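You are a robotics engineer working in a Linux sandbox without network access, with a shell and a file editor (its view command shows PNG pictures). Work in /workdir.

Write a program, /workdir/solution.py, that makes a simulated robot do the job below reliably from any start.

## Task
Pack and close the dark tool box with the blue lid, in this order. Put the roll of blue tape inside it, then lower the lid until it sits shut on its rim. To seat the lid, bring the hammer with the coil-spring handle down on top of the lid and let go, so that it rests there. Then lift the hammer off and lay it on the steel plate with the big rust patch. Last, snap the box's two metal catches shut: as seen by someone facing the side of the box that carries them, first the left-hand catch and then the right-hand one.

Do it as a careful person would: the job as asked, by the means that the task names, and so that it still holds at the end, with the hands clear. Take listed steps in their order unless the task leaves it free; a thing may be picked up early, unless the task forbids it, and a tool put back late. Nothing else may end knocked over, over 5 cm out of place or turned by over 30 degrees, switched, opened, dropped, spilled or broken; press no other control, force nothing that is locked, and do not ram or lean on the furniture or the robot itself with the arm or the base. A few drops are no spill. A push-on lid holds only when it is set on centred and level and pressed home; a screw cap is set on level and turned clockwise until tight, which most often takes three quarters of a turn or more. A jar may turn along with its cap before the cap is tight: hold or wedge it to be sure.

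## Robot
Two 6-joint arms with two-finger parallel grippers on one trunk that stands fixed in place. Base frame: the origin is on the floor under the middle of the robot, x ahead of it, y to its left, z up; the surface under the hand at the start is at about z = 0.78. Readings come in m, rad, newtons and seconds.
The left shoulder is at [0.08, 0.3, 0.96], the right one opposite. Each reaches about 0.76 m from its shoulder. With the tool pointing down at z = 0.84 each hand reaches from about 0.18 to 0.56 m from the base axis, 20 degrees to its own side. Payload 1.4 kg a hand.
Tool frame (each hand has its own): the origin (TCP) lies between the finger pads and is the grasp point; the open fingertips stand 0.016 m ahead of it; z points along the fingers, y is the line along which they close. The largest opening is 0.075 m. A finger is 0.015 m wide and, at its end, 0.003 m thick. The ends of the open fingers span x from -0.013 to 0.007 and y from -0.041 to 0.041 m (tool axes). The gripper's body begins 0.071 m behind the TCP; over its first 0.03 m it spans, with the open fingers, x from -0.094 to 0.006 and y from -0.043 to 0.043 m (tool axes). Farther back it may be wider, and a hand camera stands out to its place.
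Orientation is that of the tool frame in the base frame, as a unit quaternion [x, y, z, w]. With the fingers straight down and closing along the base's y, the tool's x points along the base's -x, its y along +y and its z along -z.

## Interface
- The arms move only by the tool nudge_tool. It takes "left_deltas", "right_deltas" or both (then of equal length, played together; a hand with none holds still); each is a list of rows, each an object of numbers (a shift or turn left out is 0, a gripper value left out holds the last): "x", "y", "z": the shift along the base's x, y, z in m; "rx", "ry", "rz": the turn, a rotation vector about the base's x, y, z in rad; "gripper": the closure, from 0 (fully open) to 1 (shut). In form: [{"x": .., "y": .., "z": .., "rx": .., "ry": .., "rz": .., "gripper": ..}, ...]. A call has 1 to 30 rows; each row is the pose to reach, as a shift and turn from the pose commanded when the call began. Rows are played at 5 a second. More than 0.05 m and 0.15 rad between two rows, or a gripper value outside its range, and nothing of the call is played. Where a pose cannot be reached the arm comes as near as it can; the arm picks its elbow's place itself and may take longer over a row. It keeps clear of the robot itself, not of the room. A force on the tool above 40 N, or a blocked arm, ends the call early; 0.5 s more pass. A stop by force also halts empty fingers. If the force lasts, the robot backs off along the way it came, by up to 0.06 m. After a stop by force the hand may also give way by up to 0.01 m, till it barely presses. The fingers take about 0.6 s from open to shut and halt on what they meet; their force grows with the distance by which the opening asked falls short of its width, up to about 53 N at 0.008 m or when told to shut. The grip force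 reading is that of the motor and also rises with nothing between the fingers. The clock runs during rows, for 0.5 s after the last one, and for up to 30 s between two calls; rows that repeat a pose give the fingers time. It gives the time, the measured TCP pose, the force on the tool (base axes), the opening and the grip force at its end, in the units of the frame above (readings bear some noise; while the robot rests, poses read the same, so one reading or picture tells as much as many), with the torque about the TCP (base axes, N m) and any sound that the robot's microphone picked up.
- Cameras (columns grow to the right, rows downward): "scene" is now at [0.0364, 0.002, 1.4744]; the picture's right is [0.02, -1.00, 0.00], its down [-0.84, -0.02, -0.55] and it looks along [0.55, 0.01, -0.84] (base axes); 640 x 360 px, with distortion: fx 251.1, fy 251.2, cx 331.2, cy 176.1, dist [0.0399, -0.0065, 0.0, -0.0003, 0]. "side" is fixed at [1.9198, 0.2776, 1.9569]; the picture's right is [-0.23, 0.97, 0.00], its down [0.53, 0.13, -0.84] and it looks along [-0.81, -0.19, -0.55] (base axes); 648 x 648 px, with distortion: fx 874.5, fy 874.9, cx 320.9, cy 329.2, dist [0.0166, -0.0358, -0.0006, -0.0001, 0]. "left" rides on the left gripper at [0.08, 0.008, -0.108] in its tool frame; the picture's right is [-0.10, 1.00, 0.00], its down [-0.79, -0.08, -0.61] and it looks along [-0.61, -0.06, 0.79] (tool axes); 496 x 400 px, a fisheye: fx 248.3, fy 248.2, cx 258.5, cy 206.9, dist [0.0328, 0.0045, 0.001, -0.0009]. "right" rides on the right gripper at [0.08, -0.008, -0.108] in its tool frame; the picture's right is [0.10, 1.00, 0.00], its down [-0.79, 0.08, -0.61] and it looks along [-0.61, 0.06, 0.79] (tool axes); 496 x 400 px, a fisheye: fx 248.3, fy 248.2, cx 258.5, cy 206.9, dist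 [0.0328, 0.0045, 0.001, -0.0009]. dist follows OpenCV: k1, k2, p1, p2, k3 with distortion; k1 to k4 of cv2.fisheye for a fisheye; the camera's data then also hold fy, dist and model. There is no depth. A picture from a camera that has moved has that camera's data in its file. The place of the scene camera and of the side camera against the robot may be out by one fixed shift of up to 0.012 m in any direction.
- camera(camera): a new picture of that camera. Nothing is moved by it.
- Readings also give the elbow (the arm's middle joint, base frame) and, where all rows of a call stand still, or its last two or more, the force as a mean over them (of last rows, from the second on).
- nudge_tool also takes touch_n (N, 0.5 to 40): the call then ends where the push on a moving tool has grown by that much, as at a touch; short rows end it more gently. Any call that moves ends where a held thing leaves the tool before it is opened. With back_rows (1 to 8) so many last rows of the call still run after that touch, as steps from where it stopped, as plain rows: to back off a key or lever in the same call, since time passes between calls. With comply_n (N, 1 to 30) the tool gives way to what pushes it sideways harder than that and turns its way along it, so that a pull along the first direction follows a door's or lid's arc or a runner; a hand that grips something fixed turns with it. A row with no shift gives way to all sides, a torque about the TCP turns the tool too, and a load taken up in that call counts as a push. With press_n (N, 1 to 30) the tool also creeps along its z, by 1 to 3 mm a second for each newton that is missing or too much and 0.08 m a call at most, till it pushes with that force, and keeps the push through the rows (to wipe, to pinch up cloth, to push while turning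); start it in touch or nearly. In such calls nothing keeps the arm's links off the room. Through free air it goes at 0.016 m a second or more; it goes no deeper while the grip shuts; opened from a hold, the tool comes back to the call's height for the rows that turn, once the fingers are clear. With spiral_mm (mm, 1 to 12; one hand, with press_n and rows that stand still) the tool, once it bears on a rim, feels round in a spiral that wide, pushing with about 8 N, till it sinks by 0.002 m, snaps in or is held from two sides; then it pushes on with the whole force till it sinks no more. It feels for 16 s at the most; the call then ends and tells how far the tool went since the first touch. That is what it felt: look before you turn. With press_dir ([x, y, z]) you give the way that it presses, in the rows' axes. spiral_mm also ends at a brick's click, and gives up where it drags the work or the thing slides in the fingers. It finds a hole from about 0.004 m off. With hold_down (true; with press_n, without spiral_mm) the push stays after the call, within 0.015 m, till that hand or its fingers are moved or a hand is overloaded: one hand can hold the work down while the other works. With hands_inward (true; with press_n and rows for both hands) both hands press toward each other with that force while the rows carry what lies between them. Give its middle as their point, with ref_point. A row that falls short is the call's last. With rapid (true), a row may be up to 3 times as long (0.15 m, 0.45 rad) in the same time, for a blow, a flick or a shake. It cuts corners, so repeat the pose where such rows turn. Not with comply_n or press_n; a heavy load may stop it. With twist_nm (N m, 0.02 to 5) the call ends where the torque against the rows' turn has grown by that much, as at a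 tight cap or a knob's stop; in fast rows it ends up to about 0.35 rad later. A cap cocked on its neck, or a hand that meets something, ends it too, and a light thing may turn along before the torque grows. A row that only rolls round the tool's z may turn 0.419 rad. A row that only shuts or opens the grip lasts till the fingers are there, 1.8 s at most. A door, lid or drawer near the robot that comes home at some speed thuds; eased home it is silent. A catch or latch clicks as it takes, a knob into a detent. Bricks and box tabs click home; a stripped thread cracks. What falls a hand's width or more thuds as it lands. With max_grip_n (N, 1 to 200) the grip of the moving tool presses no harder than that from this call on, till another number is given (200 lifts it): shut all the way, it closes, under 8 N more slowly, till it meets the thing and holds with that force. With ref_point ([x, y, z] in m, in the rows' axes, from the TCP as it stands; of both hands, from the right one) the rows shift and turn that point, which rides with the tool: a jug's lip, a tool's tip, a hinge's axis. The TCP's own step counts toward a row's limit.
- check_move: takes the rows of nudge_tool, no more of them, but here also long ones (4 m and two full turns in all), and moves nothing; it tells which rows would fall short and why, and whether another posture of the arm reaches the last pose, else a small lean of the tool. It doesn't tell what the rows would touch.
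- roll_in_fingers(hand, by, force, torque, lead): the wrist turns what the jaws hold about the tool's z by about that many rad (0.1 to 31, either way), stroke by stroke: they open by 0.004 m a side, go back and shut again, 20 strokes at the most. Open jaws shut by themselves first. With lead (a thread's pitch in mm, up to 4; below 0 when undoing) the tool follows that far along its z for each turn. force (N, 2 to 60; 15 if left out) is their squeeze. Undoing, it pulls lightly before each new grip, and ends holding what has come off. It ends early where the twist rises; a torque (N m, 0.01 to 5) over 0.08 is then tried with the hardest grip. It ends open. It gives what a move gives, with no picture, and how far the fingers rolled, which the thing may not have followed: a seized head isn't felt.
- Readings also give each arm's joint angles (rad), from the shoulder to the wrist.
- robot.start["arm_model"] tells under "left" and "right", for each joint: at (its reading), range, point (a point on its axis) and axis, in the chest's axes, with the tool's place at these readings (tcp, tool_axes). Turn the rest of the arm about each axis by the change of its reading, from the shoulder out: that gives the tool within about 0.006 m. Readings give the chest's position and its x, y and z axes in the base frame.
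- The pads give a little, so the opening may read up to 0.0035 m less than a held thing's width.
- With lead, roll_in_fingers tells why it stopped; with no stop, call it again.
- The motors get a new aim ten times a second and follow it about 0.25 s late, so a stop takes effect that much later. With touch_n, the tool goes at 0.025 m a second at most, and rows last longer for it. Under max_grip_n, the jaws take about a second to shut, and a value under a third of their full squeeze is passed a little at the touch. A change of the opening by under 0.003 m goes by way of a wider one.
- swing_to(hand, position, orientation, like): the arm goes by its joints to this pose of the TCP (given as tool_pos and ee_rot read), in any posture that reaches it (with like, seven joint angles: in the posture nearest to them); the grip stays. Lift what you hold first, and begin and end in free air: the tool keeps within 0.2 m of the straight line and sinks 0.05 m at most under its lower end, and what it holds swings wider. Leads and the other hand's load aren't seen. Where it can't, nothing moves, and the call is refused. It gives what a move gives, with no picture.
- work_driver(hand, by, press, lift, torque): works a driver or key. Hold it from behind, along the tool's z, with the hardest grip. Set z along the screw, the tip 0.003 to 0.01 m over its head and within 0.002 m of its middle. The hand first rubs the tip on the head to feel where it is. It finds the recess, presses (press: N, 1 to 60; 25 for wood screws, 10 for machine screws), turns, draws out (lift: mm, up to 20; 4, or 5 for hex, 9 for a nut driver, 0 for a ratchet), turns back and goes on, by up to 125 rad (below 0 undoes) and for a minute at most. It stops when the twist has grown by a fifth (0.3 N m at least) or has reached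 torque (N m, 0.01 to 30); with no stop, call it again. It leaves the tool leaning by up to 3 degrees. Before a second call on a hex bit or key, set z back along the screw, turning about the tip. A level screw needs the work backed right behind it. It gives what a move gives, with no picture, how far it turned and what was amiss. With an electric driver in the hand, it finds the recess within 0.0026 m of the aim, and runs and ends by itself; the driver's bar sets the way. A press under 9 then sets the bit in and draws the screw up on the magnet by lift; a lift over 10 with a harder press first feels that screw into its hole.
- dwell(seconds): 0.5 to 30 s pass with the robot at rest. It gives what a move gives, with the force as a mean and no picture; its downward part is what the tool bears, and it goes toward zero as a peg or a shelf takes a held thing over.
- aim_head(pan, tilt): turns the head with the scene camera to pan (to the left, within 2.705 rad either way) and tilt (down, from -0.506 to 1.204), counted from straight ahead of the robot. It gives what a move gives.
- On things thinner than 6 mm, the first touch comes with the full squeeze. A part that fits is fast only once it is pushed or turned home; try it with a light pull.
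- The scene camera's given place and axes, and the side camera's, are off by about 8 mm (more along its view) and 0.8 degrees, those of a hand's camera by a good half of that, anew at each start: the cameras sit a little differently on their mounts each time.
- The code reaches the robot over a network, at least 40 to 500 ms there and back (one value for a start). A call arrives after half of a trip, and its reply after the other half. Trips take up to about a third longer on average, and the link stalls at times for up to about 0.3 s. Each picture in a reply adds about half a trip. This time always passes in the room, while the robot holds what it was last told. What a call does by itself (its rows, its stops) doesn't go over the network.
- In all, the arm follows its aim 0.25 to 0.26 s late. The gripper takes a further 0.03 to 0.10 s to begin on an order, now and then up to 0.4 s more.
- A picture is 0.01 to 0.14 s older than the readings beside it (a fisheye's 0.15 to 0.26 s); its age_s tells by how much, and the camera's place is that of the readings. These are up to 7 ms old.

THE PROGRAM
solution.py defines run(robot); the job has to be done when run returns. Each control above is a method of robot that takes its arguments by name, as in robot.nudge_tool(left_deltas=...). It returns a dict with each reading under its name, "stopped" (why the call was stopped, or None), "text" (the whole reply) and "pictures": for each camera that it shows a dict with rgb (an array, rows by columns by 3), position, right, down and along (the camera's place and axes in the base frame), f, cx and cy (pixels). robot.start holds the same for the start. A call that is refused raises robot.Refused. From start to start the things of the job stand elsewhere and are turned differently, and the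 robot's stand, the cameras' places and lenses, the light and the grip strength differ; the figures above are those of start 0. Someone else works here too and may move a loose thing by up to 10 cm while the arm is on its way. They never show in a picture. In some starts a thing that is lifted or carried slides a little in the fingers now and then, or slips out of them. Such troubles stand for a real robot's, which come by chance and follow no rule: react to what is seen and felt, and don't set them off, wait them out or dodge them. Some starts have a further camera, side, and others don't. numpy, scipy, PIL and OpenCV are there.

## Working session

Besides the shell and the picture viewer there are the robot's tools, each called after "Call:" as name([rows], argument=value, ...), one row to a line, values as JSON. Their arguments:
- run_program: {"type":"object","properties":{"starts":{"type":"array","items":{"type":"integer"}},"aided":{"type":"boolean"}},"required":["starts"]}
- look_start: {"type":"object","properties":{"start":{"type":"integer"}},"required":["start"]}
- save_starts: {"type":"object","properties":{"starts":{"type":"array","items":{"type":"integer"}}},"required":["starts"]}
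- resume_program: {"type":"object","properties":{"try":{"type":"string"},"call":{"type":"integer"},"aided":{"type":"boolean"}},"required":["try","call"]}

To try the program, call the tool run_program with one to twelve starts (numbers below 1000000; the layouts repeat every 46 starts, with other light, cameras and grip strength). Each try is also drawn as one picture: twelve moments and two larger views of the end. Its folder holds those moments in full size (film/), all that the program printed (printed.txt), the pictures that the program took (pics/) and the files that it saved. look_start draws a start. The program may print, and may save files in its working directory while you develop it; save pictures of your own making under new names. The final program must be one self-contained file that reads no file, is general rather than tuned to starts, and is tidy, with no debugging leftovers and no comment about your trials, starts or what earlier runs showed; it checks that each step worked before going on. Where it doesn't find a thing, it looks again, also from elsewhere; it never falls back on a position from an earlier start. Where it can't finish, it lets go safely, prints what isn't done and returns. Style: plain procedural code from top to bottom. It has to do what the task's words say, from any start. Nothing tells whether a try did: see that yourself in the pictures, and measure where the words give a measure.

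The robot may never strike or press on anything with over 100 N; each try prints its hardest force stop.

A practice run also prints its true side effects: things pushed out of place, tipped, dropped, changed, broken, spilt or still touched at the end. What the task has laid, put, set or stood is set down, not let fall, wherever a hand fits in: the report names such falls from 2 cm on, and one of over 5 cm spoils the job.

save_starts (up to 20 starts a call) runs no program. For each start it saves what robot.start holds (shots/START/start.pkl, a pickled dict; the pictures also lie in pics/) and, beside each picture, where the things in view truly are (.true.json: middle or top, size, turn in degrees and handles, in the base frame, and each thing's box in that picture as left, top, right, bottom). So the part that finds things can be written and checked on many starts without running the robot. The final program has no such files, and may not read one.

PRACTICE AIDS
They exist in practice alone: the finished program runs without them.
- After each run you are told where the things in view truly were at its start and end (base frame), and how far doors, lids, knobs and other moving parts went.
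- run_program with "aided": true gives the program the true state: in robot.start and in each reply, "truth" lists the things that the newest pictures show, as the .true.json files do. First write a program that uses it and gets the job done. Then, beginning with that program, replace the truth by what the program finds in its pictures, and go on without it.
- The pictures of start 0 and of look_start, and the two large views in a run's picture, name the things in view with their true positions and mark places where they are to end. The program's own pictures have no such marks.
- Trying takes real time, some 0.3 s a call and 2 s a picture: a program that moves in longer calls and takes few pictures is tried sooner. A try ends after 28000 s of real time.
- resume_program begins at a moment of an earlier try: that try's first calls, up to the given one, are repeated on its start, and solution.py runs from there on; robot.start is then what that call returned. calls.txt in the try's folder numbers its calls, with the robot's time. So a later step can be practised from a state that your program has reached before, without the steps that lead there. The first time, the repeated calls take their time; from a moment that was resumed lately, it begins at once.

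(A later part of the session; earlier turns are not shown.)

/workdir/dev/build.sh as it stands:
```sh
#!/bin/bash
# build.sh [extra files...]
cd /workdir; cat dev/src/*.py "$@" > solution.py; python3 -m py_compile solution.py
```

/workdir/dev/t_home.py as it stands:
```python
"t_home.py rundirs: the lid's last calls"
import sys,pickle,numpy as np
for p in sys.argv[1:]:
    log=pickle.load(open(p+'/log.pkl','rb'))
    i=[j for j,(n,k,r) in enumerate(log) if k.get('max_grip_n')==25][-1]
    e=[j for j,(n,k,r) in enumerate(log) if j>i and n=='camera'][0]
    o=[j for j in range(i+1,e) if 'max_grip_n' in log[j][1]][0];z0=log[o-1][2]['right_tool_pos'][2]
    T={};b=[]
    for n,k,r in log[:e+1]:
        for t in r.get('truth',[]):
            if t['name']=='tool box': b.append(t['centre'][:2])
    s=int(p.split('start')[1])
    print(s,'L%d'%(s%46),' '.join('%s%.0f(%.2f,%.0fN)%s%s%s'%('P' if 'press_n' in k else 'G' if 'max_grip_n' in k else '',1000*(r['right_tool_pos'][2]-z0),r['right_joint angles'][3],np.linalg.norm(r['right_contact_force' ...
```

Call:
run_program(starts=[27,25,44,43,443], aided=true)

```text
start 27: the program did not end by itself; ended at 71 s after 31 calls; force stops 0; side effects: none; picture: runs/039_start27/film.png
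truly, at the start (base frame, m): masking tape middle [0.293, 0.1, 0.792], turned 90.0 degrees; tool box middle [0.501, -0.07, 0.841], turned 180.0 degrees; tool box lid middle [0.501, -0.245, 0.998], turned to 105.0 degrees (shut 0.0, open 105.0); chipping hammer middle [0.407, 0.265, 0.794], turned -167.0 degrees; rusty base plate middle [0.461, -0.337, 0.784], turned -29.0 degrees; left tool box catch middle [0.613, 0.06, 0.879], turned to 90.0 degrees (shut 0.0, open 90.0); right tool box catch middle [0.389, 0.06, 0.879], turned to 90.0 degrees (shut 0.0, open 90.0); fine grinding disc middle [0.448, 0.47, 0.789], turned 120.0 degrees; tube offcut middle [0.46, -0.57, 0.792], turned 110.0 degrees; tube offcut middle [0.545, -0.55, 0.792], turned -170.0 degrees; small bolt middle [0.364, 0.55, 0.784], turned 90.0 degrees; tube offcut middle [0.5, -0.635, 0.792], turned 150.0 degrees; small bolt middle [0.324, 0.55, 0.784], turned 90.0 degrees; wire brush middle [0.6, 0.5, 0.8], turned 90.0 degrees; fibre sanding disc middle [0.468, 0.631, 0.782], turned 120.0 degrees; fibre sanding disc middle [0.459, 0.641, 0.784], turned 160.0 degrees
truly, at the end (base frame, m): masking tape middle [0.293, 0.1, 0.792], turned 90.0 degrees; tool box middle [0.496, -0.073, 0.841], turned 179.0 degrees; tool box lid middle [0.496, -0.071, 0.947], turned to -0.0 degrees (shut 0.0, open 105.0); chipping hammer middle [0.407, 0.265, 0.794], turned -167.0 degrees; rusty base plate middle [0.461, -0.337, 0.784], turned -29.0 degrees; left tool box catch middle [0.611, 0.054, 0.879], turned to 90.0 degrees (shut 0.0, open 90.0); right tool box catch middle [0.388, 0.059, 0.879], turned to 90.0 degrees (shut 0.0, open 90.0); small bolt middle [0.324, 0.55, 0.784], turned 90.0 degrees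; small bolt middle [0.364, 0.55, 0.784], turned 90.0 degrees; grinder plug middle [0.225, 0.78, 0.842], turned 90.0 degrees; fine grinding disc middle [0.448, 0.47, 0.789], turned 120.0 degrees; tube offcut middle [0.46, -0.57, 0.792], turned 110.0 degrees; vice jaw middle [0.148, -0.81, 0.85], slid to -0.0 (shut 0.0, open 0.08); fibre sanding disc middle [0.459, 0.641, 0.784], turned 160.0 degrees; fibre sanding disc middle [0.468, 0.631, 0.782], turned 120.0 degrees; tube offcut middle [0.5, -0.635, 0.792], turned 150.0 degrees
truly, parts that move: tool box lid turns from 0 (shut) to 105 (open) degrees: 105 at the start, -0 to 105 on the way, -0 at the end; left tool box catch turns from 0 (shut) to 90 (open) degrees: 90 at the start, 90 to 90 on the way, 90 at the end; right tool box catch turns from 0 (shut) to 90 (open) degrees: 90 at the start, 90 to 90 on the way, 90 at the end; vice jaw slides from 0 (shut) to 80 (open) mm: -0 at the start, -0 to -0 on the way, -0 at the end; vice screw bar turns from 0 (shut) to 200 (open) degrees: -0 at the start, -0 to -0 on the way, -0 at the end; spindle lock button slides from 0 (shut) to 4 (open) mm: -0 at the start, -0 to -0 on the way, -0 at the end

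start 25: the program did not end by itself; ended at 82 s after 32 calls; force stops 0; side effects: none; picture: runs/039_start25/film.png
truly, at the start (base frame, m): masking tape middle [0.363, 0.169, 0.792], turned 90.0 degrees; tool box middle [0.535, -0.035, 0.841], turned 174.0 degrees; tool box lid middle [0.515, -0.208, 0.998], turned to 105.0 degrees (shut 0.0, open 105.0); chipping hammer middle [0.481, 0.337, 0.794], turned 166.0 degrees; rusty base plate middle [0.391, -0.37, 0.784], turned 73.0 degrees; left tool box catch middle [0.661, 0.081, 0.879], turned to 90.0 degrees (shut 0.0, open 90.0); right tool box catch middle [0.438, 0.106, 0.879], turned to 90.0 degrees (shut 0.0, open 90.0); tube offcut middle [0.56, -0.42, 0.792], turned 110.0 degrees; tube offcut middle [0.645, -0.4, 0.792], turned -170.0 degrees; tube offcut middle [0.6, -0.485, 0.792], turned 150.0 degrees; fine grinding disc middle [0.548, 0.62, 0.789], turned 120.0 degrees; offcut tin middle [0.6, -0.62, 0.835], turned 90.0 degrees; vice jaw middle [0.248, -0.66, 0.85], slid to -0.0 (shut 0.0, open 0.08); small bolt middle [0.424, 0.7, 0.784], turned 90.0 degrees; small bolt middle [0.464, 0.7, 0.784], turned 90.0 degrees; vice screw bar middle [0.173, -0.66, 0.826], turned to -0.0 degrees (shut 0.0, open 200.0)
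truly, at the end (base frame, m): masking tape middle [0.363, 0.169, 0.792], turned 90.0 degrees; tool box middle [0.537, -0.033, 0.841], turned 174.0 degrees; tool box lid middle [0.537, -0.031, 0.947], turned to -0.0 degrees (shut 0.0, open 105.0); chipping hammer middle [0.481, 0.337, 0.794], turned 166.0 degrees; rusty base plate middle [0.391, -0.37, 0.784], turned 73.0 degrees; left tool box catch middle [0.663, 0.083, 0.879], turned to 90.0 degrees (shut 0.0, open 90.0); right tool box catch middle [0.44, 0.108, 0.879], turned to 90.0 degrees (shut 0.0, open 90.0); vice jaw middle [0.248, -0.66, 0.85], slid to -0.0 (shut 0.0, open 0.08); vice screw bar middle [0.173, -0.66, 0.826], turned to -0.0 degrees (shut 0.0, open 200.0); small bolt middle [0.424, 0.7, 0.784], turned 90.0 degrees; small bolt middle [0.464, 0.7, 0.784], turned 90.0 degrees; fine grinding disc middle [0.548, 0.62, 0.789], turned 120.0 degrees; tube offcut middle [0.56, -0.42, 0.792], turned 110.0 degrees
truly, parts that move: tool box lid turns from 0 (shut) to 105 (open) degrees: 105 at the start, -0 to 105 on the way, -0 at the end; left tool box catch turns from 0 (shut) to 90 (open) degrees: 90 at the start, 90 to 90 on the way, 90 at the end; right tool box catch turns from 0 (shut) to 90 (open) degrees: 90 at the start, 90 to 90 on the way, 90 at the end; vice jaw slides from 0 (shut) to 80 (open) mm: -0 at the start, -0 to -0 on the way, -0 at the end; vice screw bar turns from 0 (shut) to 200 (open) degrees: -0 at the start, -0 to -0 on the way, -0 at the end; socket switch turns from -10 (shut) to 10 (open) degrees: 10 at the start, 10 to 10 on the way, 10 at the end

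start 44: the program did not end by itself; ended at 73 s after 32 calls; force stops 0; side effects: none; picture: runs/039_start44/film.png
truly, at the start (base frame, m): masking tape middle [0.342, 0.1, 0.792], turned 90.0 degrees; tool box middle [0.549, -0.07, 0.841], turned 180.0 degrees; tool box lid middle [0.549, -0.245, 0.998], turned to 105.0 degrees (shut 0.0, open 105.0); chipping hammer middle [0.577, 0.201, 0.794], turned -137.0 degrees; rusty base plate middle [0.518, -0.288, 0.784], turned 33.0 degrees; left tool box catch middle [0.661, 0.06, 0.879], turned to 90.0 degrees (shut 0.0, open 90.0); right tool box catch middle [0.437, 0.06, 0.879], turned to 90.0 degrees (shut 0.0, open 90.0); small bolt middle [0.474, 0.55, 0.784], turned 90.0 degrees; fine grinding disc middle [0.598, 0.47, 0.789], turned 120.0 degrees; small bolt middle [0.514, 0.55, 0.784], turned 90.0 degrees; tube offcut middle [0.61, -0.57, 0.792], turned 110.0 degrees; tube offcut middle [0.695, -0.55, 0.792], turned -170.0 degrees; socket switch middle [0.374, 0.695, 0.834], turned to 10.0 degrees (shut -10.0, open 10.0); fibre sanding disc middle [0.618, 0.631, 0.782], turned 120.0 degrees; fibre sanding disc middle [0.609, 0.641, 0.784], turned 160.0 degrees; vice jaw middle [0.298, -0.81, 0.85], slid to -0.0 (shut 0.0, open 0.08)
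truly, at the end (base frame, m): masking tape middle [0.342, 0.1, 0.792], turned 90.0 degrees; tool box middle [0.548, -0.07, 0.841], turned 180.0 degrees; tool box lid middle [0.548, -0.068, 0.947], turned to -0.0 degrees (shut 0.0, open 105.0); chipping hammer middle [0.577, 0.201, 0.794], turned -137.0 degrees; rusty base plate middle [0.518, -0.288, 0.784], turned 33.0 degrees; left tool box catch middle [0.66, 0.059, 0.879], turned to 90.0 degrees (shut 0.0, open 90.0); right tool box catch middle [0.436, 0.06, 0.879], turned to 90.0 degrees (shut 0.0, open 90.0); socket switch middle [0.374, 0.695, 0.834], turned to 10.0 degrees (shut -10.0, open 10.0); small bolt middle [0.474, 0.55, 0.784], turned 90.0 degrees; grinder plug middle [0.375, 0.78, 0.842], turned 90.0 degrees; vice jaw middle [0.298, -0.81, 0.85], slid to -0.0 (shut 0.0, open 0.08); vice screw bar middle [0.223, -0.81, 0.826], turned to -0.0 degrees (shut 0.0, open 200.0); small bolt middle [0.514, 0.55, 0.784], turned 90.0 degrees; fine grinding disc middle [0.598, 0.47, 0.789], turned 120.0 degrees
truly, parts that move: tool box lid turns from 0 (shut) to 105 (open) degrees: 105 at the start, -0 to 105 on the way, -0 at the end; left tool box catch turns from 0 (shut) to 90 (open) degrees: 90 at the start, 90 to 90 on the way, 90 at the end; right tool box catch turns from 0 (shut) to 90 (open) degrees: 90 at the start, 90 to 90 on the way, 90 at the end; socket switch turns from -10 (shut) to 10 (open) degrees: 10 at the start, 10 to 10 on the way, 10 at the end; vice jaw slides from 0 (shut) to 80 (open) mm: -0 at the start, -0 to -0 on the way, -0 at the end; vice screw bar turns from 0 (shut) to 200 (open) degrees: -0 at the start, -0 to -0 on the way, -0 at the end

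start 43: the program did not end by itself; ended at 76 s after 32 calls; force stops 0; side effects: none; picture: runs/039_start43/film.png
truly, at the start (base frame, m): masking tape middle [0.358, 0.05, 0.792], turned -156.0 degrees; tool box middle [0.668, -0.12, 0.841], turned 180.0 degrees; tool box lid middle [0.668, -0.295, 0.998], turned to 105.0 degrees (shut 0.0, open 105.0); chipping hammer middle [0.617, 0.154, 0.794], turned -94.0 degrees; rusty base plate middle [0.507, -0.477, 0.784], turned 68.0 degrees; left tool box catch middle [0.78, 0.01, 0.879], turned to 90.0 degrees (shut 0.0, open 90.0); right tool box catch middle [0.556, 0.01, 0.879], turned to 90.0 degrees (shut 0.0, open 90.0); fine grinding disc middle [0.548, 0.42, 0.789], turned 120.0 degrees; small bolt middle [0.424, 0.5, 0.784], turned 90.0 degrees; small bolt middle [0.464, 0.5, 0.784], turned 90.0 degrees; fibre sanding disc middle [0.568, 0.581, 0.782], turned 120.0 degrees; fibre sanding disc middle [0.559, 0.591, 0.784], turned 160.0 degrees; wire brush middle [0.7, 0.45, 0.8], turned 90.0 degrees; fibre sanding disc middle [0.588, 0.634, 0.781], turned 90.0 degrees; tube offcut middle [0.56, -0.62, 0.792], turned 110.0 degrees; flat file middle [0.78, 0.458, 0.789], turned 90.0 degrees
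truly, at the end (base frame, m): masking tape middle [0.358, 0.05, 0.792], turned -156.0 degrees; tool box middle [0.658, -0.124, 0.841], turned 179.0 degrees; tool box lid middle [0.658, -0.122, 0.947], turned to -0.0 degrees (shut 0.0, open 105.0); chipping hammer middle [0.617, 0.154, 0.794], turned -94.0 degrees; rusty base plate middle [0.507, -0.477, 0.784], turned 68.0 degrees; left tool box catch middle [0.772, 0.003, 0.879], turned to 90.0 degrees (shut 0.0, open 90.0); right tool box catch middle [0.548, 0.007, 0.879], turned to 90.0 degrees (shut 0.0, open 90.0); socket switch middle [0.324, 0.645, 0.834], turned to 10.0 degrees (shut -10.0, open 10.0); small bolt middle [0.424, 0.5, 0.784], turned 90.0 degrees; small bolt middle [0.464, 0.5, 0.784], turned 90.0 degrees; vice jaw middle [0.248, -0.86, 0.85], slid to -0.0 (shut 0.0, open 0.08); fine grinding disc middle [0.548, 0.42, 0.789], turned 120.0 degrees; vice screw bar middle [0.173, -0.86, 0.826], turned to -0.0 degrees (shut 0.0, open 200.0); fibre sanding disc middle [0.559, 0.591, 0.784], turned 160.0 degrees; fibre sanding disc middle [0.568, 0.581, 0.782], turned 120.0 degrees; tube offcut middle [0.56, -0.62, 0.792], turned 110.0 degrees
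truly, parts that move: tool box lid turns from 0 (shut) to 105 (open) degrees: 105 at the start, -0 to 105 on the way, -0 at the end; left tool box catch turns from 0 (shut) to 90 (open) degrees: 90 at the start, 90 to 90 on the way, 90 at the end; right tool box catch turns from 0 (shut) to 90 (open) degrees: 90 at the start, 90 to 90 on the way, 90 at the end; vice jaw slides from 0 (shut) to 80 (open) mm: -0 at the start, -0 to -0 on the way, -0 at the end; vice screw bar turns from 0 (shut) to 200 (open) degrees: -0 at the start, -0 to -0 on the way, -0 at the end; socket switch turns from -10 (shut) to 10 (open) degrees: 10 at the start, 10 to 10 on the way, 10 at the end; spindle lock button slides from 0 (shut) to 4 (open) mm: -0 at the start, -0 to -0 on the way, -0 at the end

start 443: the program did not end by itself; ended at 64 s after 29 calls; force stops 0; side effects: none; picture: runs/039_start443/film.png
truly, at the start (base frame, m): masking tape middle [0.308, 0.072, 0.792], turned -47.0 degrees; tool box middle [0.654, 0.052, 0.841], turned 160.0 degrees; tool box lid middle [0.593, -0.112, 0.998], turned to 105.0 degrees (shut 0.0, open 105.0); chipping hammer middle [0.455, 0.354, 0.794], turned -20.0 degrees; rusty base plate middle [0.453, -0.232, 0.784], turned -103.0 degrees; left tool box catch middle [0.804, 0.134, 0.879], turned to 90.0 degrees (shut 0.0, open 90.0); right tool box catch middle [0.594, 0.212, 0.879], turned to 90.0 degrees (shut 0.0, open 90.0); tube offcut middle [0.51, -0.47, 0.792], turned 110.0 degrees; tube offcut middle [0.595, -0.45, 0.792], turned -170.0 degrees; tube offcut middle [0.55, -0.535, 0.792], turned 150.0 degrees; fine grinding disc middle [0.498, 0.57, 0.789], turned 120.0 degrees; small bolt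 middle [0.374, 0.65, 0.784], turned 90.0 degrees; small bolt middle [0.414, 0.65, 0.784], turned 90.0 degrees; offcut tin middle [0.55, -0.67, 0.835], turned 90.0 degrees; coarse grinding disc middle [0.807, 0.333, 0.797], turned -171.0 degrees; wire brush middle [0.65, 0.6, 0.8], turned 90.0 degrees
truly, at the end (base frame, m): masking tape middle [0.308, 0.072, 0.792], turned -47.0 degrees; tool box middle [0.644, 0.041, 0.841], turned 157.0 degrees; tool box lid middle [0.645, 0.043, 0.947], turned to -0.0 degrees (shut 0.0, open 105.0); chipping hammer middle [0.455, 0.354, 0.794], turned -20.0 degrees; rusty base plate middle [0.453, -0.232, 0.784], turned -103.0 degrees; left tool box catch middle [0.798, 0.116, 0.879], turned to 90.0 degrees (shut 0.0, open 90.0); right tool box catch middle [0.592, 0.204, 0.879], turned to 90.0 degrees (shut 0.0, open 90.0); vice jaw middle [0.198, -0.71, 0.85], slid to -0.0 (shut 0.0, open 0.08); vice screw bar middle [0.123, -0.71, 0.826], turned to -0.0 degrees (shut 0.0, open 200.0); small bolt middle [0.374, 0.65, 0.784], turned 90.0 degrees; socket switch middle [0.274, 0.795, 0.834], turned to 10.0 degrees (shut -10.0, open 10.0); small bolt middle [0.414, 0.65, 0.784], turned 90.0 degrees; tube offcut middle [0.51, -0.47, 0.792], turned 110.0 degrees; fine grinding disc middle [0.498, 0.57, 0.789], turned 120.0 degrees; grinder plug middle [0.275, 0.88, 0.842], turned 90.0 degrees; tube offcut middle [0.55, -0.535, 0.792], turned 150.0 degrees
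truly, parts that move: tool box lid turns from 0 (shut) to 105 (open) degrees: 105 at the start, -0 to 105 on the way, -0 at the end; left tool box catch turns from 0 (shut) to 90 (open) degrees: 90 at the start, 90 to 90 on the way, 90 at the end; right tool box catch turns from 0 (shut) to 90 (open) degrees: 90 at the start, 90 to 90 on the way, 90 at the end; socket switch turns from -10 (shut) to 10 (open) degrees: 10 at the start, 10 to 10 on the way, 10 at the end; vice jaw slides from 0 (shut) to 80 (open) mm: -0 at the start, -0 to -0 on the way, -0 at the end; vice screw bar turns from 0 (shut) to 200 (open) degrees: -0 at the start, -0 to -0 on the way, -0 at the end; spindle lock button slides from 0 (shut) to 4 (open) mm: -0 at the start, -0 to -0 on the way, -0 at the end; grinder switch slides from 0 (shut) to 10 (open) mm: -0 at the start, -0 to -0 on the way, -0 at the end
```

```bash
cd /workdir; python3 dev/t_home.py runs/039*; grep -h "fake\|Trouble" runs/039*/dev.txt
```

```text
25 L25 33(1.51,6N) 27(1.43,5N) 21(1.36,6N) 13(1.28,6N) 3(1.21,6N) -1(1.12,7N)THUD 0(1.01,8N) P0(1.02,11N) P0(1.02,8N) G1(1.02,1N) G1(1.02,0N) 55(0.88,8N) 87(0.76,1N) box [2. 2.]
27 L27 29(1.57,4N) 22(1.52,5N) 14(1.47,5N) 5(1.44,4N) 1(1.38,8N) 0(1.31,5N) P0(1.32,9N) P0(1.32,11N) G-2(1.33,5N) G0(1.33,3N) 55(1.21,4N) 84(1.14,4N) box [-5. -3.]
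43 L43 42(1.12,2N) 36(1.10,2N) 30(1.07,7N) 23(1.04,3N) 14(1.02,5N) 7(1.00,2N) 1(0.96,2N) P0(0.98,12N) P0(0.98,9N) G-0(1.00,7N) G1(1.01,4N) 39(1.02,10N) 72(0.99,9N) box [-10.  -4.]
44 L44 40(1.39,4N) 34(1.34,6N) 28(1.29,6N) 20(1.23,6N) 13(1.19,2N) 5(1.15,4N) 1(1.07,12N) P0(1.09,9N) P0(1.10,9N) G-0(1.12,4N) G0(1.12,5N) 54(0.96,2N) 84(0.91,10N) box [-1.  0.]
443 L29 35(0.88,12N) 25(0.80,14N) 1(0.74,11N)THUD 1(0.68,13N) P1(0.74,13N) P0(0.78,6N) G1(0.77,5N) G8(0.77,3N) 51(0.87,2N) 80(0.85,6N) box [-10. -11.]
fake stop
fake stop
fake stop
fake stop
fake stop
```

```bash
cd /workdir; dev/build.sh; cp solution.py /tmp/final_f.py; diff /tmp/final_e.py solution.py; awk 'length>120' solution.py | wc -l; python3 -m pyflakes solution.py 2>&1 | head; for s in 686489 848361 706470 685644 770077 889975 290846 282943 776236 721695 954020 512991; do ls -d runs/*_start$s 2>/dev/null; done
```

```text
883a884,891
> def insist(action, *arguments, **options):
>     """Do what must not be left halfway. A stop by force halts arm and fingers, so it is then begun anew."""
>     for _ in range(2):
>         with suppress(Unfinished):
>             return action(*arguments, **options)
>     return action(*arguments, **options)
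> 
> 
886c894
<     nudge(w, hand, [{"gripper": float(np.clip(1 - opening / FULL_OPENING, 0, 1))}], max_grip_n=force)
---
>     insist(nudge, w, hand, [{"gripper": float(np.clip(1 - opening / FULL_OPENING, 0, 1))}], max_grip_n=force)
940c948
<     return raised(hand, tcp - 0.04 * rot[:, 2], rot, 0.05)
---
>     return eased(hand, *raised(hand, tcp - 0.04 * rot[:, 2], rot, 0.05))
957,962c965,966
< def above(hand, pose, hold, rise):
<     """The tool's pose at a height over a hold on a thing, leant further where the elbow would straighten.
< 
<     A straight arm can't tell the forces on it.
<     """
<     tcp, rot = raised(hand, *tool_at(pose, hold), rise)
---
> def eased(hand, tcp, rot):
>     """A pose of the tool, leant further where the elbow would straighten: a straight arm can't tell forces."""
966a971,975
> def above(hand, pose, hold, rise):
>     """The tool's pose at a height over a hold on a thing."""
>     return eased(hand, *raised(hand, *tool_at(pose, hold), rise))
> 
> 
1411a1421,1432
> def ease_lid_home(w, box, choice, start):
>     """Lower the gripped lid, the last part slowly. The soft arm sags under it, so the rim may come early."""
>     angles = np.linspace(0.45, -0.03, 7)
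>     swing_lid(w, box, choice, start, angles[0], 0.06)
>     for before, after in zip(angles, angles[1:]):
>         height = tool_pose(w, "right")[0][2]
>         swing_lid(w, box, choice, before, after, 0.005)
>         if height - tool_pose(w, "right")[0][2] < 0.002:
>             break
>     touch_down(w, "right", 5, lid_grip(box, 0.0, choice)[0][2])
> 
> 
1431,1433c1452
<         for start, end, speed in ((ajar, 0.4, 0.06), (0.4, 0.2, 0.025), (0.2, -0.03, 0.008)):
<             swing_lid(w, box, choice, start, end, speed)
<         press(w, "right", 5, 1.2)
---
>         ease_lid_home(w, box, choice, ajar)
1437,1438c1456
<         tcp, rot = tool_pose(w, "right")
<         slide(w, "right", *backed_off("right", tcp, rot), tolerance=0.02)
---
>         insist(slide, w, "right", *backed_off("right", *tool_pose(w, "right")), tolerance=0.02)
0
python3.13: No module named pyflakes
```

Call:
run_program(starts=[686489,848361,706470,685644,770077,889975,290846,282943,776236,721695,954020,512991])

```text
start 686489: the program ran to its end; ended at 470 s after 194 calls; force stops 0; side effects: none; picture: runs/040_start686489/film.png
truly, at the start (base frame, m): masking tape middle [0.263, 0.054, 0.792], turned -75.0 degrees; tool box middle [0.62, -0.008, 0.841], turned 169.0 degrees; tool box lid middle [0.585, -0.179, 0.998], turned to 105.0 degrees (shut 0.0, open 105.0); chipping hammer middle [0.536, 0.226, 0.794], turned -180.0 degrees; rusty base plate middle [0.487, -0.291, 0.784], turned -33.0 degrees; left tool box catch middle [0.755, 0.097, 0.879], turned to 90.0 degrees (shut 0.0, open 90.0); right tool box catch middle [0.536, 0.141, 0.879], turned to 90.0 degrees (shut 0.0, open 90.0); fine grinding disc middle [0.448, 0.47, 0.789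], turned 120.0 degrees; small bolt middle [0.364, 0.55, 0.784], turned 90.0 degrees; small bolt middle [0.324, 0.55, 0.784], turned 90.0 degrees; tube offcut middle [0.46, -0.57, 0.792], turned 110.0 degrees; tube offcut middle [0.545, -0.55, 0.792], turned -170.0 degrees; wire brush middle [0.6, 0.5, 0.8], turned 90.0 degrees; fibre sanding disc middle [0.468, 0.631, 0.782], turned 120.0 degrees; fibre sanding disc middle [0.459, 0.641, 0.784], turned 160.0 degrees; flat file middle [0.68, 0.508, 0.789], turned 90.0 degrees
truly, at the end (base frame, m): masking tape middle [0.61, 0.007, 0.796], turned 30.0 degrees; tool box middle [0.619, 0.004, 0.841], turned -173.0 degrees; tool box lid middle [0.619, 0.006, 0.947], turned to -0.0 degrees (shut 0.0, open 105.0); chipping hammer middle [0.502, -0.295, 0.8], turned 146.0 degrees; rusty base plate middle [0.487, -0.291, 0.784], turned -33.0 degrees; left tool box catch middle [0.715, 0.132, 0.901], turned to 0.0 degrees (shut 0.0, open 90.0); right tool box catch middle [0.493, 0.103, 0.901], turned to 0.0 degrees (shut 0.0, open 90.0); socket switch middle [0.224, 0.695, 0.834], turned to 10.0 degrees (shut -10.0, open 10.0); small bolt middle [0.324, 0.55, 0.784], turned 90.0 degrees; small bolt middle [0.364, 0.55, 0.784], turned 90.0 degrees; fine grinding disc middle [0.448, 0.47, 0.789], turned 120.0 degrees; tube offcut middle [0.46, -0.57, 0.792], turned 110.0 degrees; fibre sanding disc middle [0.459, 0.641, 0.784], turned 160.0 degrees; vice jaw middle [0.148, -0.81, 0.85], slid to -0.0 (shut 0.0, open 0.08); fibre sanding disc middle [0.468, 0.631, 0.782], turned 120.0 degrees; tube offcut middle [0.5, -0.635, 0.792], turned 150.0 degrees
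truly, parts that move: tool box lid turns from 0 (shut) to 105 (open) degrees: 105 at the start, -0 to 105 on the way, -0 at the end; left tool box catch turns from 0 (shut) to 90 (open) degrees: 90 at the start, -0 to 90 on the way, 0 at the end; right tool box catch turns from 0 (shut) to 90 (open) degrees: 90 at the start, -0 to 90 on the way, 0 at the end; socket switch turns from -10 (shut) to 10 (open) degrees: 10 at the start, 10 to 10 on the way, 10 at the end; vice jaw slides from 0 (shut) to 80 (open) mm: -0 at the start, -0 to -0 on the way, -0 at the end; spindle lock button slides from 0 (shut) to 4 (open) mm: -0 at the start, -0 to -0 on the way, -0 at the end; vice screw bar turns from 0 (shut) to 200 (open) degrees: -0 at the start, -0 to -0 on the way, -0 at the end; grinder switch slides from 0 (shut) to 10 (open) mm: -0 at the start, -0 to -0 on the way, -0 at the end
Done: find the tool box
Done: put the tape in the box
Done: shut the lid
Done: rest the hammer on the lid
Done: lay the hammer on the plate
Done: get at the catches
Done: snap the left catch
Done: snap the right catch
Done: draw the hands clear

start 848361: the program ran to its end; ended at 516 s after 219 calls; force stops 0; side effects: none; picture: runs/040_start848361/film.png
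truly, at the start (base frame, m): masking tape middle [0.308, 0.072, 0.792], turned -47.0 degrees; tool box middle [0.654, 0.052, 0.841], turned 160.0 degrees; tool box lid middle [0.593, -0.112, 0.998], turned to 105.0 degrees (shut 0.0, open 105.0); chipping hammer middle [0.455, 0.354, 0.794], turned -20.0 degrees; rusty base plate middle [0.453, -0.232, 0.784], turned -103.0 degrees; left tool box catch middle [0.804, 0.134, 0.879], turned to 90.0 degrees (shut 0.0, open 90.0); right tool box catch middle [0.594, 0.212, 0.879], turned to 90.0 degrees (shut 0.0, open 90.0); tube offcut middle [0.51, -0.47, 0.792], turned 110.0 degrees; tube offcut middle [0.595, -0.45, 0.792], turned -170.0 degrees; tube offcut middle [0.55, -0.535, 0.792], turned 150.0 degrees; fine grinding disc middle [0.498, 0.57, 0.789], turned 120.0 degrees; small bolt middle [0.374, 0.65, 0.784], turned 90.0 degrees; small bolt middle [0.414, 0.65, 0.784], turned 90.0 degrees; offcut tin middle [0.55, -0.67, 0.835], turned 90.0 degrees; coarse grinding disc middle [0.807, 0.333, 0.797], turned -171.0 degrees; wire brush middle [0.65, 0.6, 0.8], turned 90.0 degrees
truly, at the end (base frame, m): masking tape middle [0.663, 0.046, 0.796], turned -6.0 degrees; tool box middle [0.665, 0.043, 0.841], turned -179.0 degrees; tool box lid middle [0.665, 0.045, 0.947], turned to -0.0 degrees (shut 0.0, open 105.0); chipping hammer middle [0.469, -0.225, 0.801], turned -127.0 degrees; rusty base plate middle [0.453, -0.232, 0.784], turned -103.0 degrees; left tool box catch middle [0.775, 0.159, 0.901], turned to 0.0 degrees (shut 0.0, open 90.0); right tool box catch middle [0.551, 0.156, 0.901], turned to 0.1 degrees (shut 0.0, open 90.0); vice jaw middle [0.198, -0.71, 0.85], slid to -0.0 (shut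 0.0, open 0.08); vice screw bar middle [0.123, -0.71, 0.826], turned to -0.0 degrees (shut 0.0, open 200.0); small bolt middle [0.374, 0.65, 0.784], turned 90.0 degrees; tube offcut middle [0.51, -0.47, 0.792], turned 110.0 degrees; fine grinding disc middle [0.498, 0.57, 0.789], turned 120.0 degrees; tube offcut middle [0.55, -0.535, 0.792], turned 150.0 degrees; offcut tin middle [0.55, -0.67, 0.835], turned 90.0 degrees; tube offcut middle [0.595, -0.45, 0.792], turned -170.0 degrees; fibre sanding disc middle [0.509, 0.741, 0.784], turned 160.0 degrees
truly, parts that move: tool box lid turns from 0 (shut) to 105 (open) degrees: 105 at the start, -0 to 105 on the way, -0 at the end; left tool box catch turns from 0 (shut) to 90 (open) degrees: 90 at the start, -0 to 90 on the way, 0 at the end; right tool box catch turns from 0 (shut) to 90 (open) degrees: 90 at the start, 0.1 to 90 on the way, 0.1 at the end; socket switch turns from -10 (shut) to 10 (open) degrees: 10 at the start, 10 to 10 on the way, 10 at the end; vice jaw slides from 0 (shut) to 80 (open) mm: -0 at the start, -0 to -0 on the way, -0 at the end; spindle lock button slides from 0 (shut) to 4 (open) mm: -0 at the start, -0 to -0 on the way, -0 at the end; grinder switch slides from 0 (shut) to 10 (open) mm: -0 at the start, -0 to -0 on the way, -0 at the end; vice screw bar turns from 0 (shut) to 200 (open) degrees: -0 at the start, -0 to -0 on the way, -0 at the end
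Done: find the tool box
Done: put the tape in the box
Done: shut the lid
Done: rest the hammer on the lid
Done: lay the hammer on the plate
Done: get at the catches
Done: snap the left catch
Done: snap the right catch
Done: draw the hands clear

start 706470: the program ran to its end; ended at 624 s after 218 calls; force stops 0; side effects: none; picture: runs/040_start706470/film.png
truly, at the start (base frame, m): masking tape middle [0.344, 0.015, 0.792], turned -102.0 degrees; tool box middle [0.643, -0.091, 0.841], turned 168.0 degrees; tool box lid middle [0.605, -0.261, 0.998], turned to 105.0 degrees (shut 0.0, open 105.0); chipping hammer middle [0.457, 0.253, 0.794], turned -19.0 degrees; rusty base plate middle [0.513, -0.391, 0.784], turned -152.0 degrees; left tool box catch middle [0.78, 0.011, 0.879], turned to 90.0 degrees (shut 0.0, open 90.0); right tool box catch middle [0.562, 0.06, 0.879], turned to 90.0 degrees (shut 0.0, open 90.0); fine grinding disc middle [0.498, 0.47, 0.789], turned 120.0 degrees; small bolt middle [0.374, 0.55, 0.784], turned 90.0 degrees; small bolt middle [0.414, 0.55, 0.784], turned 90.0 degrees; wire brush middle [0.65, 0.5, 0.8], turned 90.0 degrees; tube offcut middle [0.51, -0.57, 0.792], turned 110.0 degrees; fibre sanding disc middle [0.518, 0.631, 0.782], turned 120.0 degrees; fibre sanding disc middle [0.509, 0.641, 0.784], turned 160.0 degrees; tube offcut middle [0.595, -0.55, 0.792], turned -170.0 degrees; flat file middle [0.73, 0.508, 0.789], turned 90.0 degrees
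truly, at the end (base frame, m): masking tape middle [0.646, -0.094, 0.796], turned -157.0 degrees; tool box middle [0.644, -0.093, 0.841], turned 178.0 degrees; tool box lid middle [0.644, -0.091, 0.947], turned to -0.0 degrees (shut 0.0, open 105.0); chipping hammer middle [0.53, -0.387, 0.8], turned -151.0 degrees; rusty base plate middle [0.513, -0.391, 0.784], turned -152.0 degrees; left tool box catch middle [0.76, 0.017, 0.901], turned to 0.0 degrees (shut 0.0, open 90.0); right tool box catch middle [0.536, 0.025, 0.901], turned to 0.0 degrees (shut 0.0, open 90.0); socket switch middle [0.274, 0.695, 0.834], turned to 10.0 degrees (shut -10.0, open 10.0); small bolt middle [0.374, 0.55, 0.784], turned 90.0 degrees; small bolt middle [0.414, 0.55, 0.784], turned 90.0 degrees; vice jaw middle [0.198, -0.81, 0.85], slid to -0.0 (shut 0.0, open 0.08); vice screw bar middle [0.123, -0.81, 0.826], turned to -0.0 degrees (shut 0.0, open 200.0); fine grinding disc middle [0.498, 0.47, 0.789], turned 120.0 degrees; tube offcut middle [0.51, -0.57, 0.792], turned 110.0 degrees; fibre sanding disc middle [0.509, 0.641, 0.784], turned 160.0 degrees; fibre sanding disc middle [0.518, 0.631, 0.782], turned 120.0 degrees
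truly, parts that move: tool box lid turns from 0 (shut) to 105 (open) degrees: 105 at the start, -0 to 105 on the way, -0 at the end; left tool box catch turns from 0 (shut) to 90 (open) degrees: 90 at the start, -0 to 90 on the way, 0 at the end; right tool box catch turns from 0 (shut) to 90 (open) degrees: 90 at the start, -0 to 90 on the way, 0 at the end; socket switch turns from -10 (shut) to 10 (open) degrees: 10 at the start, 10 to 10 on the way, 10 at the end; spindle lock button slides from 0 (shut) to 4 (open) mm: -0 at the start, -0 to -0 on the way, -0 at the end; vice jaw slides from 0 (shut) to 80 (open) mm: -0 at the start, -0 to -0 on the way, -0 at the end; vice screw bar turns from 0 (shut) to 200 (open) degrees: -0 at the start, -0 to -0 on the way, -0 at the end; grinder switch slides from 0 (shut) to 10 (open) mm: -0 at the start, -0 to -0 on the way, -0 at the end
Done: find the tool box
Done: put the tape in the box
Done: shut the lid
Done: rest the hammer on the lid
Done: lay the hammer on the plate
Done: get at the catches
Done: snap the left catch
Done: snap the right catch
Done: draw the hands clear

start 685644: the program ran to its end; ended at 378 s after 154 calls; force stops 0; side effects: none; picture: runs/040_start685644/film.png
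truly, at the start (base frame, m): masking tape middle [0.313, 0.109, 0.792], turned 90.0 degrees; tool box middle [0.52, -0.061, 0.841], turned 180.0 degrees; tool box lid middle [0.52, -0.236, 0.998], turned to 105.0 degrees (shut 0.0, open 105.0); chipping hammer middle [0.47, 0.235, 0.794], turned -180.0 degrees; rusty base plate middle [0.428, -0.294, 0.784], turned 116.0 degrees; left tool box catch middle [0.632, 0.069, 0.879], turned to 90.0 degrees (shut 0.0, open 90.0); right tool box catch middle [0.408, 0.069, 0.879], turned to 90.0 degrees (shut 0.0, open 90.0); fine grinding disc middle [0.498, 0.42, 0.789], turned 120.0 degrees; small bolt middle [0.374, 0.5, 0.784], turned 90.0 degrees; small bolt middle [0.414, 0.5, 0.784], turned 90.0 degrees; tube offcut middle [0.51, -0.62, 0.792], turned 110.0 degrees; tube offcut middle [0.595, -0.6, 0.792], turned -170.0 degrees; wire brush middle [0.65, 0.45, 0.8], turned 90.0 degrees; fibre sanding disc middle [0.518, 0.581, 0.782], turned 120.0 degrees; fibre sanding disc middle [0.509, 0.591, 0.784], turned 160.0 degrees; tube offcut middle [0.55, -0.685, 0.792], turned 150.0 degrees
truly, at the end (base frame, m): masking tape middle [0.504, -0.077, 0.796], turned 23.0 degrees; tool box middle [0.521, -0.061, 0.841], turned -180.0 degrees; tool box lid middle [0.521, -0.059, 0.947], turned to -0.0 degrees (shut 0.0, open 105.0); chipping hammer middle [0.448, -0.297, 0.8], turned 172.0 degrees; rusty base plate middle [0.428, -0.294, 0.784], turned 116.0 degrees; left tool box catch middle [0.633, 0.054, 0.901], turned to 0.0 degrees (shut 0.0, open 90.0); right tool box catch middle [0.409, 0.053, 0.901], turned to 0.0 degrees (shut 0.0, open 90.0); socket switch middle [0.274, 0.645, 0.834], turned to 10.0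 degrees (shut -10.0, open 10.0); small bolt middle [0.374, 0.5, 0.784], turned 90.0 degrees; small bolt middle [0.414, 0.5, 0.784], turned 90.0 degrees; vice jaw middle [0.198, -0.86, 0.85], slid to -0.0 (shut 0.0, open 0.08); fine grinding disc middle [0.498, 0.42, 0.789], turned 120.0 degrees; fibre sanding disc middle [0.509, 0.591, 0.784], turned 160.0 degrees; fibre sanding disc middle [0.518, 0.581, 0.782], turned 120.0 degrees; tube offcut middle [0.51, -0.62, 0.792], turned 110.0 degrees; vice screw bar middle [0.123, -0.86, 0.826], turned to -0.0 degrees (shut 0.0, open 200.0)
truly, parts that move: tool box lid turns from 0 (shut) to 105 (open) degrees: 105 at the start, -0 to 105 on the way, -0 at the end; left tool box catch turns from 0 (shut) to 90 (open) degrees: 90 at the start, 0 to 90 on the way, 0 at the end; right tool box catch turns from 0 (shut) to 90 (open) degrees: 90 at the start, -0 to 90 on the way, 0 at the end; socket switch turns from -10 (shut) to 10 (open) degrees: 10 at the start, 10 to 10 on the way, 10 at the end; vice jaw slides from 0 (shut) to 80 (open) mm: -0 at the start, -0 to -0 on the way, -0 at the end; vice screw bar turns from 0 (shut) to 200 (open) degrees: -0 at the start, -0 to -0 on the way, -0 at the end; spindle lock button slides from 0 (shut) to 4 (open) mm: -0 at the start, -0 to -0 on the way, -0 at the end; grinder switch slides from 0 (shut) to 10 (open) mm: -0 at the start, -0 to -0 on the way, -0 at the end
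Done: find the tool box
Done: put the tape in the box
Done: shut the lid
Done: rest the hammer on the lid
Done: lay the hammer on the plate
Done: get at the catches
Done: snap the left catch
Done: snap the right catch
Done: draw the hands clear

start 770077: the program ran to its end; ended at 405 s after 158 calls; force stops 0; side effects: none; picture: runs/040_start770077/film.png
truly, at the start (base frame, m): masking tape middle [0.278, 0.155, 0.792], turned -93.0 degrees; tool box middle [0.552, -0.12, 0.841], turned 180.0 degrees; tool box lid middle [0.552, -0.295, 0.998], turned to 105.0 degrees (shut 0.0, open 105.0); chipping hammer middle [0.522, 0.146, 0.794], turned 96.0 degrees; rusty base plate middle [0.483, -0.375, 0.784], turned -63.0 degrees; left tool box catch middle [0.664, 0.01, 0.879], turned to 90.0 degrees (shut 0.0, open 90.0); right tool box catch middle [0.44, 0.01, 0.879], turned to 90.0 degrees (shut 0.0, open 90.0); fine grinding disc middle [0.448, 0.42, 0.789], turned 120.0 degrees; small bolt middle [0.364, 0.5, 0.784], turned 90.0 degrees; small bolt middle [0.324, 0.5, 0.784], turned 90.0 degrees; tube offcut middle [0.46, -0.62, 0.792], turned 110.0 degrees; tube offcut middle [0.545, -0.6, 0.792], turned -170.0 degrees; wire brush middle [0.6, 0.45, 0.8], turned 90.0 degrees; fibre sanding disc middle [0.468, 0.581, 0.782], turned 120.0 degrees; fibre sanding disc middle [0.459, 0.591, 0.784], turned 160.0 degrees; tube offcut middle [0.5, -0.685, 0.792], turned 150.0 degrees
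truly, at the end (base frame, m): masking tape middle [0.546, -0.102, 0.796], turned -150.0 degrees; tool box middle [0.552, -0.12, 0.841], turned -180.0 degrees; tool box lid middle [0.552, -0.119, 0.947], turned to -0.0 degrees (shut 0.0, open 105.0); chipping hammer middle [0.51, -0.384, 0.8], turned 170.0 degrees; rusty base plate middle [0.483, -0.375, 0.784], turned -63.0 degrees; left tool box catch middle [0.664, -0.006, 0.901], turned to 0.0 degrees (shut 0.0, open 90.0); right tool box catch middle [0.44, -0.007, 0.901], turned to 0.0 degrees (shut 0.0, open 90.0); socket switch middle [0.224, 0.645, 0.834], turned to 10.0 degrees (shut -10.0, open 10.0); small bolt middle [0.324, 0.5, 0.784], turned 90.0 degrees; grinder plug middle [0.225, 0.73, 0.842], turned 90.0 degrees; small bolt middle [0.364, 0.5, 0.784], turned 90.0 degrees; fine grinding disc middle [0.448, 0.42, 0.789], turned 120.0 degrees; fibre sanding disc middle [0.459, 0.591, 0.784], turned 160.0 degrees; fibre sanding disc middle [0.468, 0.581, 0.782], turned 120.0 degrees; tube offcut middle [0.46, -0.62, 0.792], turned 110.0 degrees; fibre sanding disc middle [0.488, 0.634, 0.781], turned 90.0 degrees
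truly, parts that move: tool box lid turns from 0 (shut) to 105 (open) degrees: 105 at the start, -0 to 105 on the way, -0 at the end; left tool box catch turns from 0 (shut) to 90 (open) degrees: 90 at the start, -0 to 90 on the way, 0 at the end; right tool box catch turns from 0 (shut) to 90 (open) degrees: 90 at the start, -0 to 90 on the way, 0 at the end; socket switch turns from -10 (shut) to 10 (open) degrees: 10 at the start, 10 to 10 on the way, 10 at the end; vice jaw slides from 0 (shut) to 80 (open) mm: -0 at the start, -0 to -0 on the way, -0 at the end; spindle lock button slides from 0 (shut) to 4 (open) mm: -0 at the start, -0 to -0 on the way, -0 at the end; grinder switch slides from 0 (shut) to 10 (open) mm: -0 at the start, -0 to -0 on the way, -0 at the end; vice screw bar turns from 0 (shut) to 200 (open) degrees: -0 at the start, -0 to -0 on the way, -0 at the end
Done: find the tool box
Done: put the tape in the box
Done: shut the lid
Done: rest the hammer on the lid
Done: lay the hammer on the plate
Done: get at the catches
Done: snap the left catch
Done: snap the right catch
Done: draw the hands clear

start 889975: the program ran to its end; ended at 383 s after 156 calls; force stops 0; side effects: none; picture: runs/040_start889975/film.png
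truly, at the start (base frame, m): masking tape middle [0.29, 0.12, 0.792], turned -122.0 degrees; tool box middle [0.612, -0.087, 0.841], turned 178.0 degrees; tool box lid middle [0.605, -0.261, 0.998], turned to 105.0 degrees (shut 0.0, open 105.0); chipping hammer middle [0.495, 0.222, 0.794], turned 107.0 degrees; rusty base plate middle [0.366, -0.44, 0.784], turned -48.0 degrees; left tool box catch middle [0.729, 0.038, 0.879], turned to 90.0 degrees (shut 0.0, open 90.0); right tool box catch middle [0.506, 0.047, 0.879], turned to 90.0 degrees (shut 0.0, open 90.0); fine grinding disc middle [0.498, 0.47, 0.789], turned 120.0 degrees; tube offcut middle [0.51, -0.57, 0.792], turned 110.0 degrees; small bolt middle [0.414, 0.55, 0.784], turned 90.0 degrees; small bolt middle [0.374, 0.55, 0.784], turned 90.0 degrees; tube offcut middle [0.595, -0.55, 0.792], turned -170.0 degrees; tube offcut middle [0.55, -0.635, 0.792], turned 150.0 degrees; wire brush middle [0.65, 0.5, 0.8], turned 90.0 degrees; fibre sanding disc middle [0.518, 0.631, 0.782], turned 120.0 degrees; fibre sanding disc middle [0.509, 0.641, 0.784], turned 160.0 degrees
truly, at the end (base frame, m): masking tape middle [0.599, -0.075, 0.796], turned 167.0 degrees; tool box middle [0.606, -0.09, 0.841], turned 178.0 degrees; tool box lid middle [0.606, -0.088, 0.947], turned to -0.0 degrees (shut 0.0, open 105.0); chipping hammer middle [0.367, -0.454, 0.8], turned 120.0 degrees; rusty base plate middle [0.366, -0.44, 0.784], turned -48.0 degrees; left tool box catch middle [0.721, 0.02, 0.901], turned to 0.0 degrees (shut 0.0, open 90.0); right tool box catch middle [0.497, 0.027, 0.901], turned to 0.1 degrees (shut 0.0, open 90.0); small bolt middle [0.374, 0.55, 0.784], turned 90.0 degrees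; small bolt middle [0.414, 0.55, 0.784], turned 90.0 degrees; vice jaw middle [0.198, -0.81, 0.85], slid to -0.0 (shut 0.0, open 0.08); vice screw bar middle [0.123, -0.81, 0.826], turned to -0.0 degrees (shut 0.0, open 200.0); tube offcut middle [0.51, -0.57, 0.792], turned 110.0 degrees; fine grinding disc middle [0.498, 0.47, 0.789], turned 120.0 degrees; fibre sanding disc middle [0.509, 0.641, 0.784], turned 160.0 degrees; fibre sanding disc middle [0.518, 0.631, 0.782], turned 120.0 degrees; tube offcut middle [0.55, -0.635, 0.792], turned 150.0 degrees
truly, parts that move: tool box lid turns from 0 (shut) to 105 (open) degrees: 105 at the start, -0 to 105 on the way, -0 at the end; left tool box catch turns from 0 (shut) to 90 (open) degrees: 90 at the start, -0 to 90 on the way, 0 at the end; right tool box catch turns from 0 (shut) to 90 (open) degrees: 90 at the start, 0.1 to 90 on the way, 0.1 at the end; vice jaw slides from 0 (shut) to 80 (open) mm: -0 at the start, -0 to -0 on the way, -0 at the end; vice screw bar turns from 0 (shut) to 200 (open) degrees: -0 at the start, -0 to -0 on the way, -0 at the end; socket switch turns from -10 (shut) to 10 (open) degrees: 10 at the start, 10 to 10 on the way, 10 at the end; spindle lock button slides from 0 (shut) to 4 (open) mm: -0 at the start, -0 to -0 on the way, -0 at the end
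Done: find the tool box
Done: put the tape in the box
Done: shut the lid
Done: rest the hammer on the lid
Done: lay the hammer on the plate
Done: get at the catches
Done: snap the left catch
Done: snap the right catch
Done: draw the hands clear

start 290846: the program ran to its end; ended at 504 s after 181 calls; force stops 0; side effects: none; picture: runs/040_start290846/film.png
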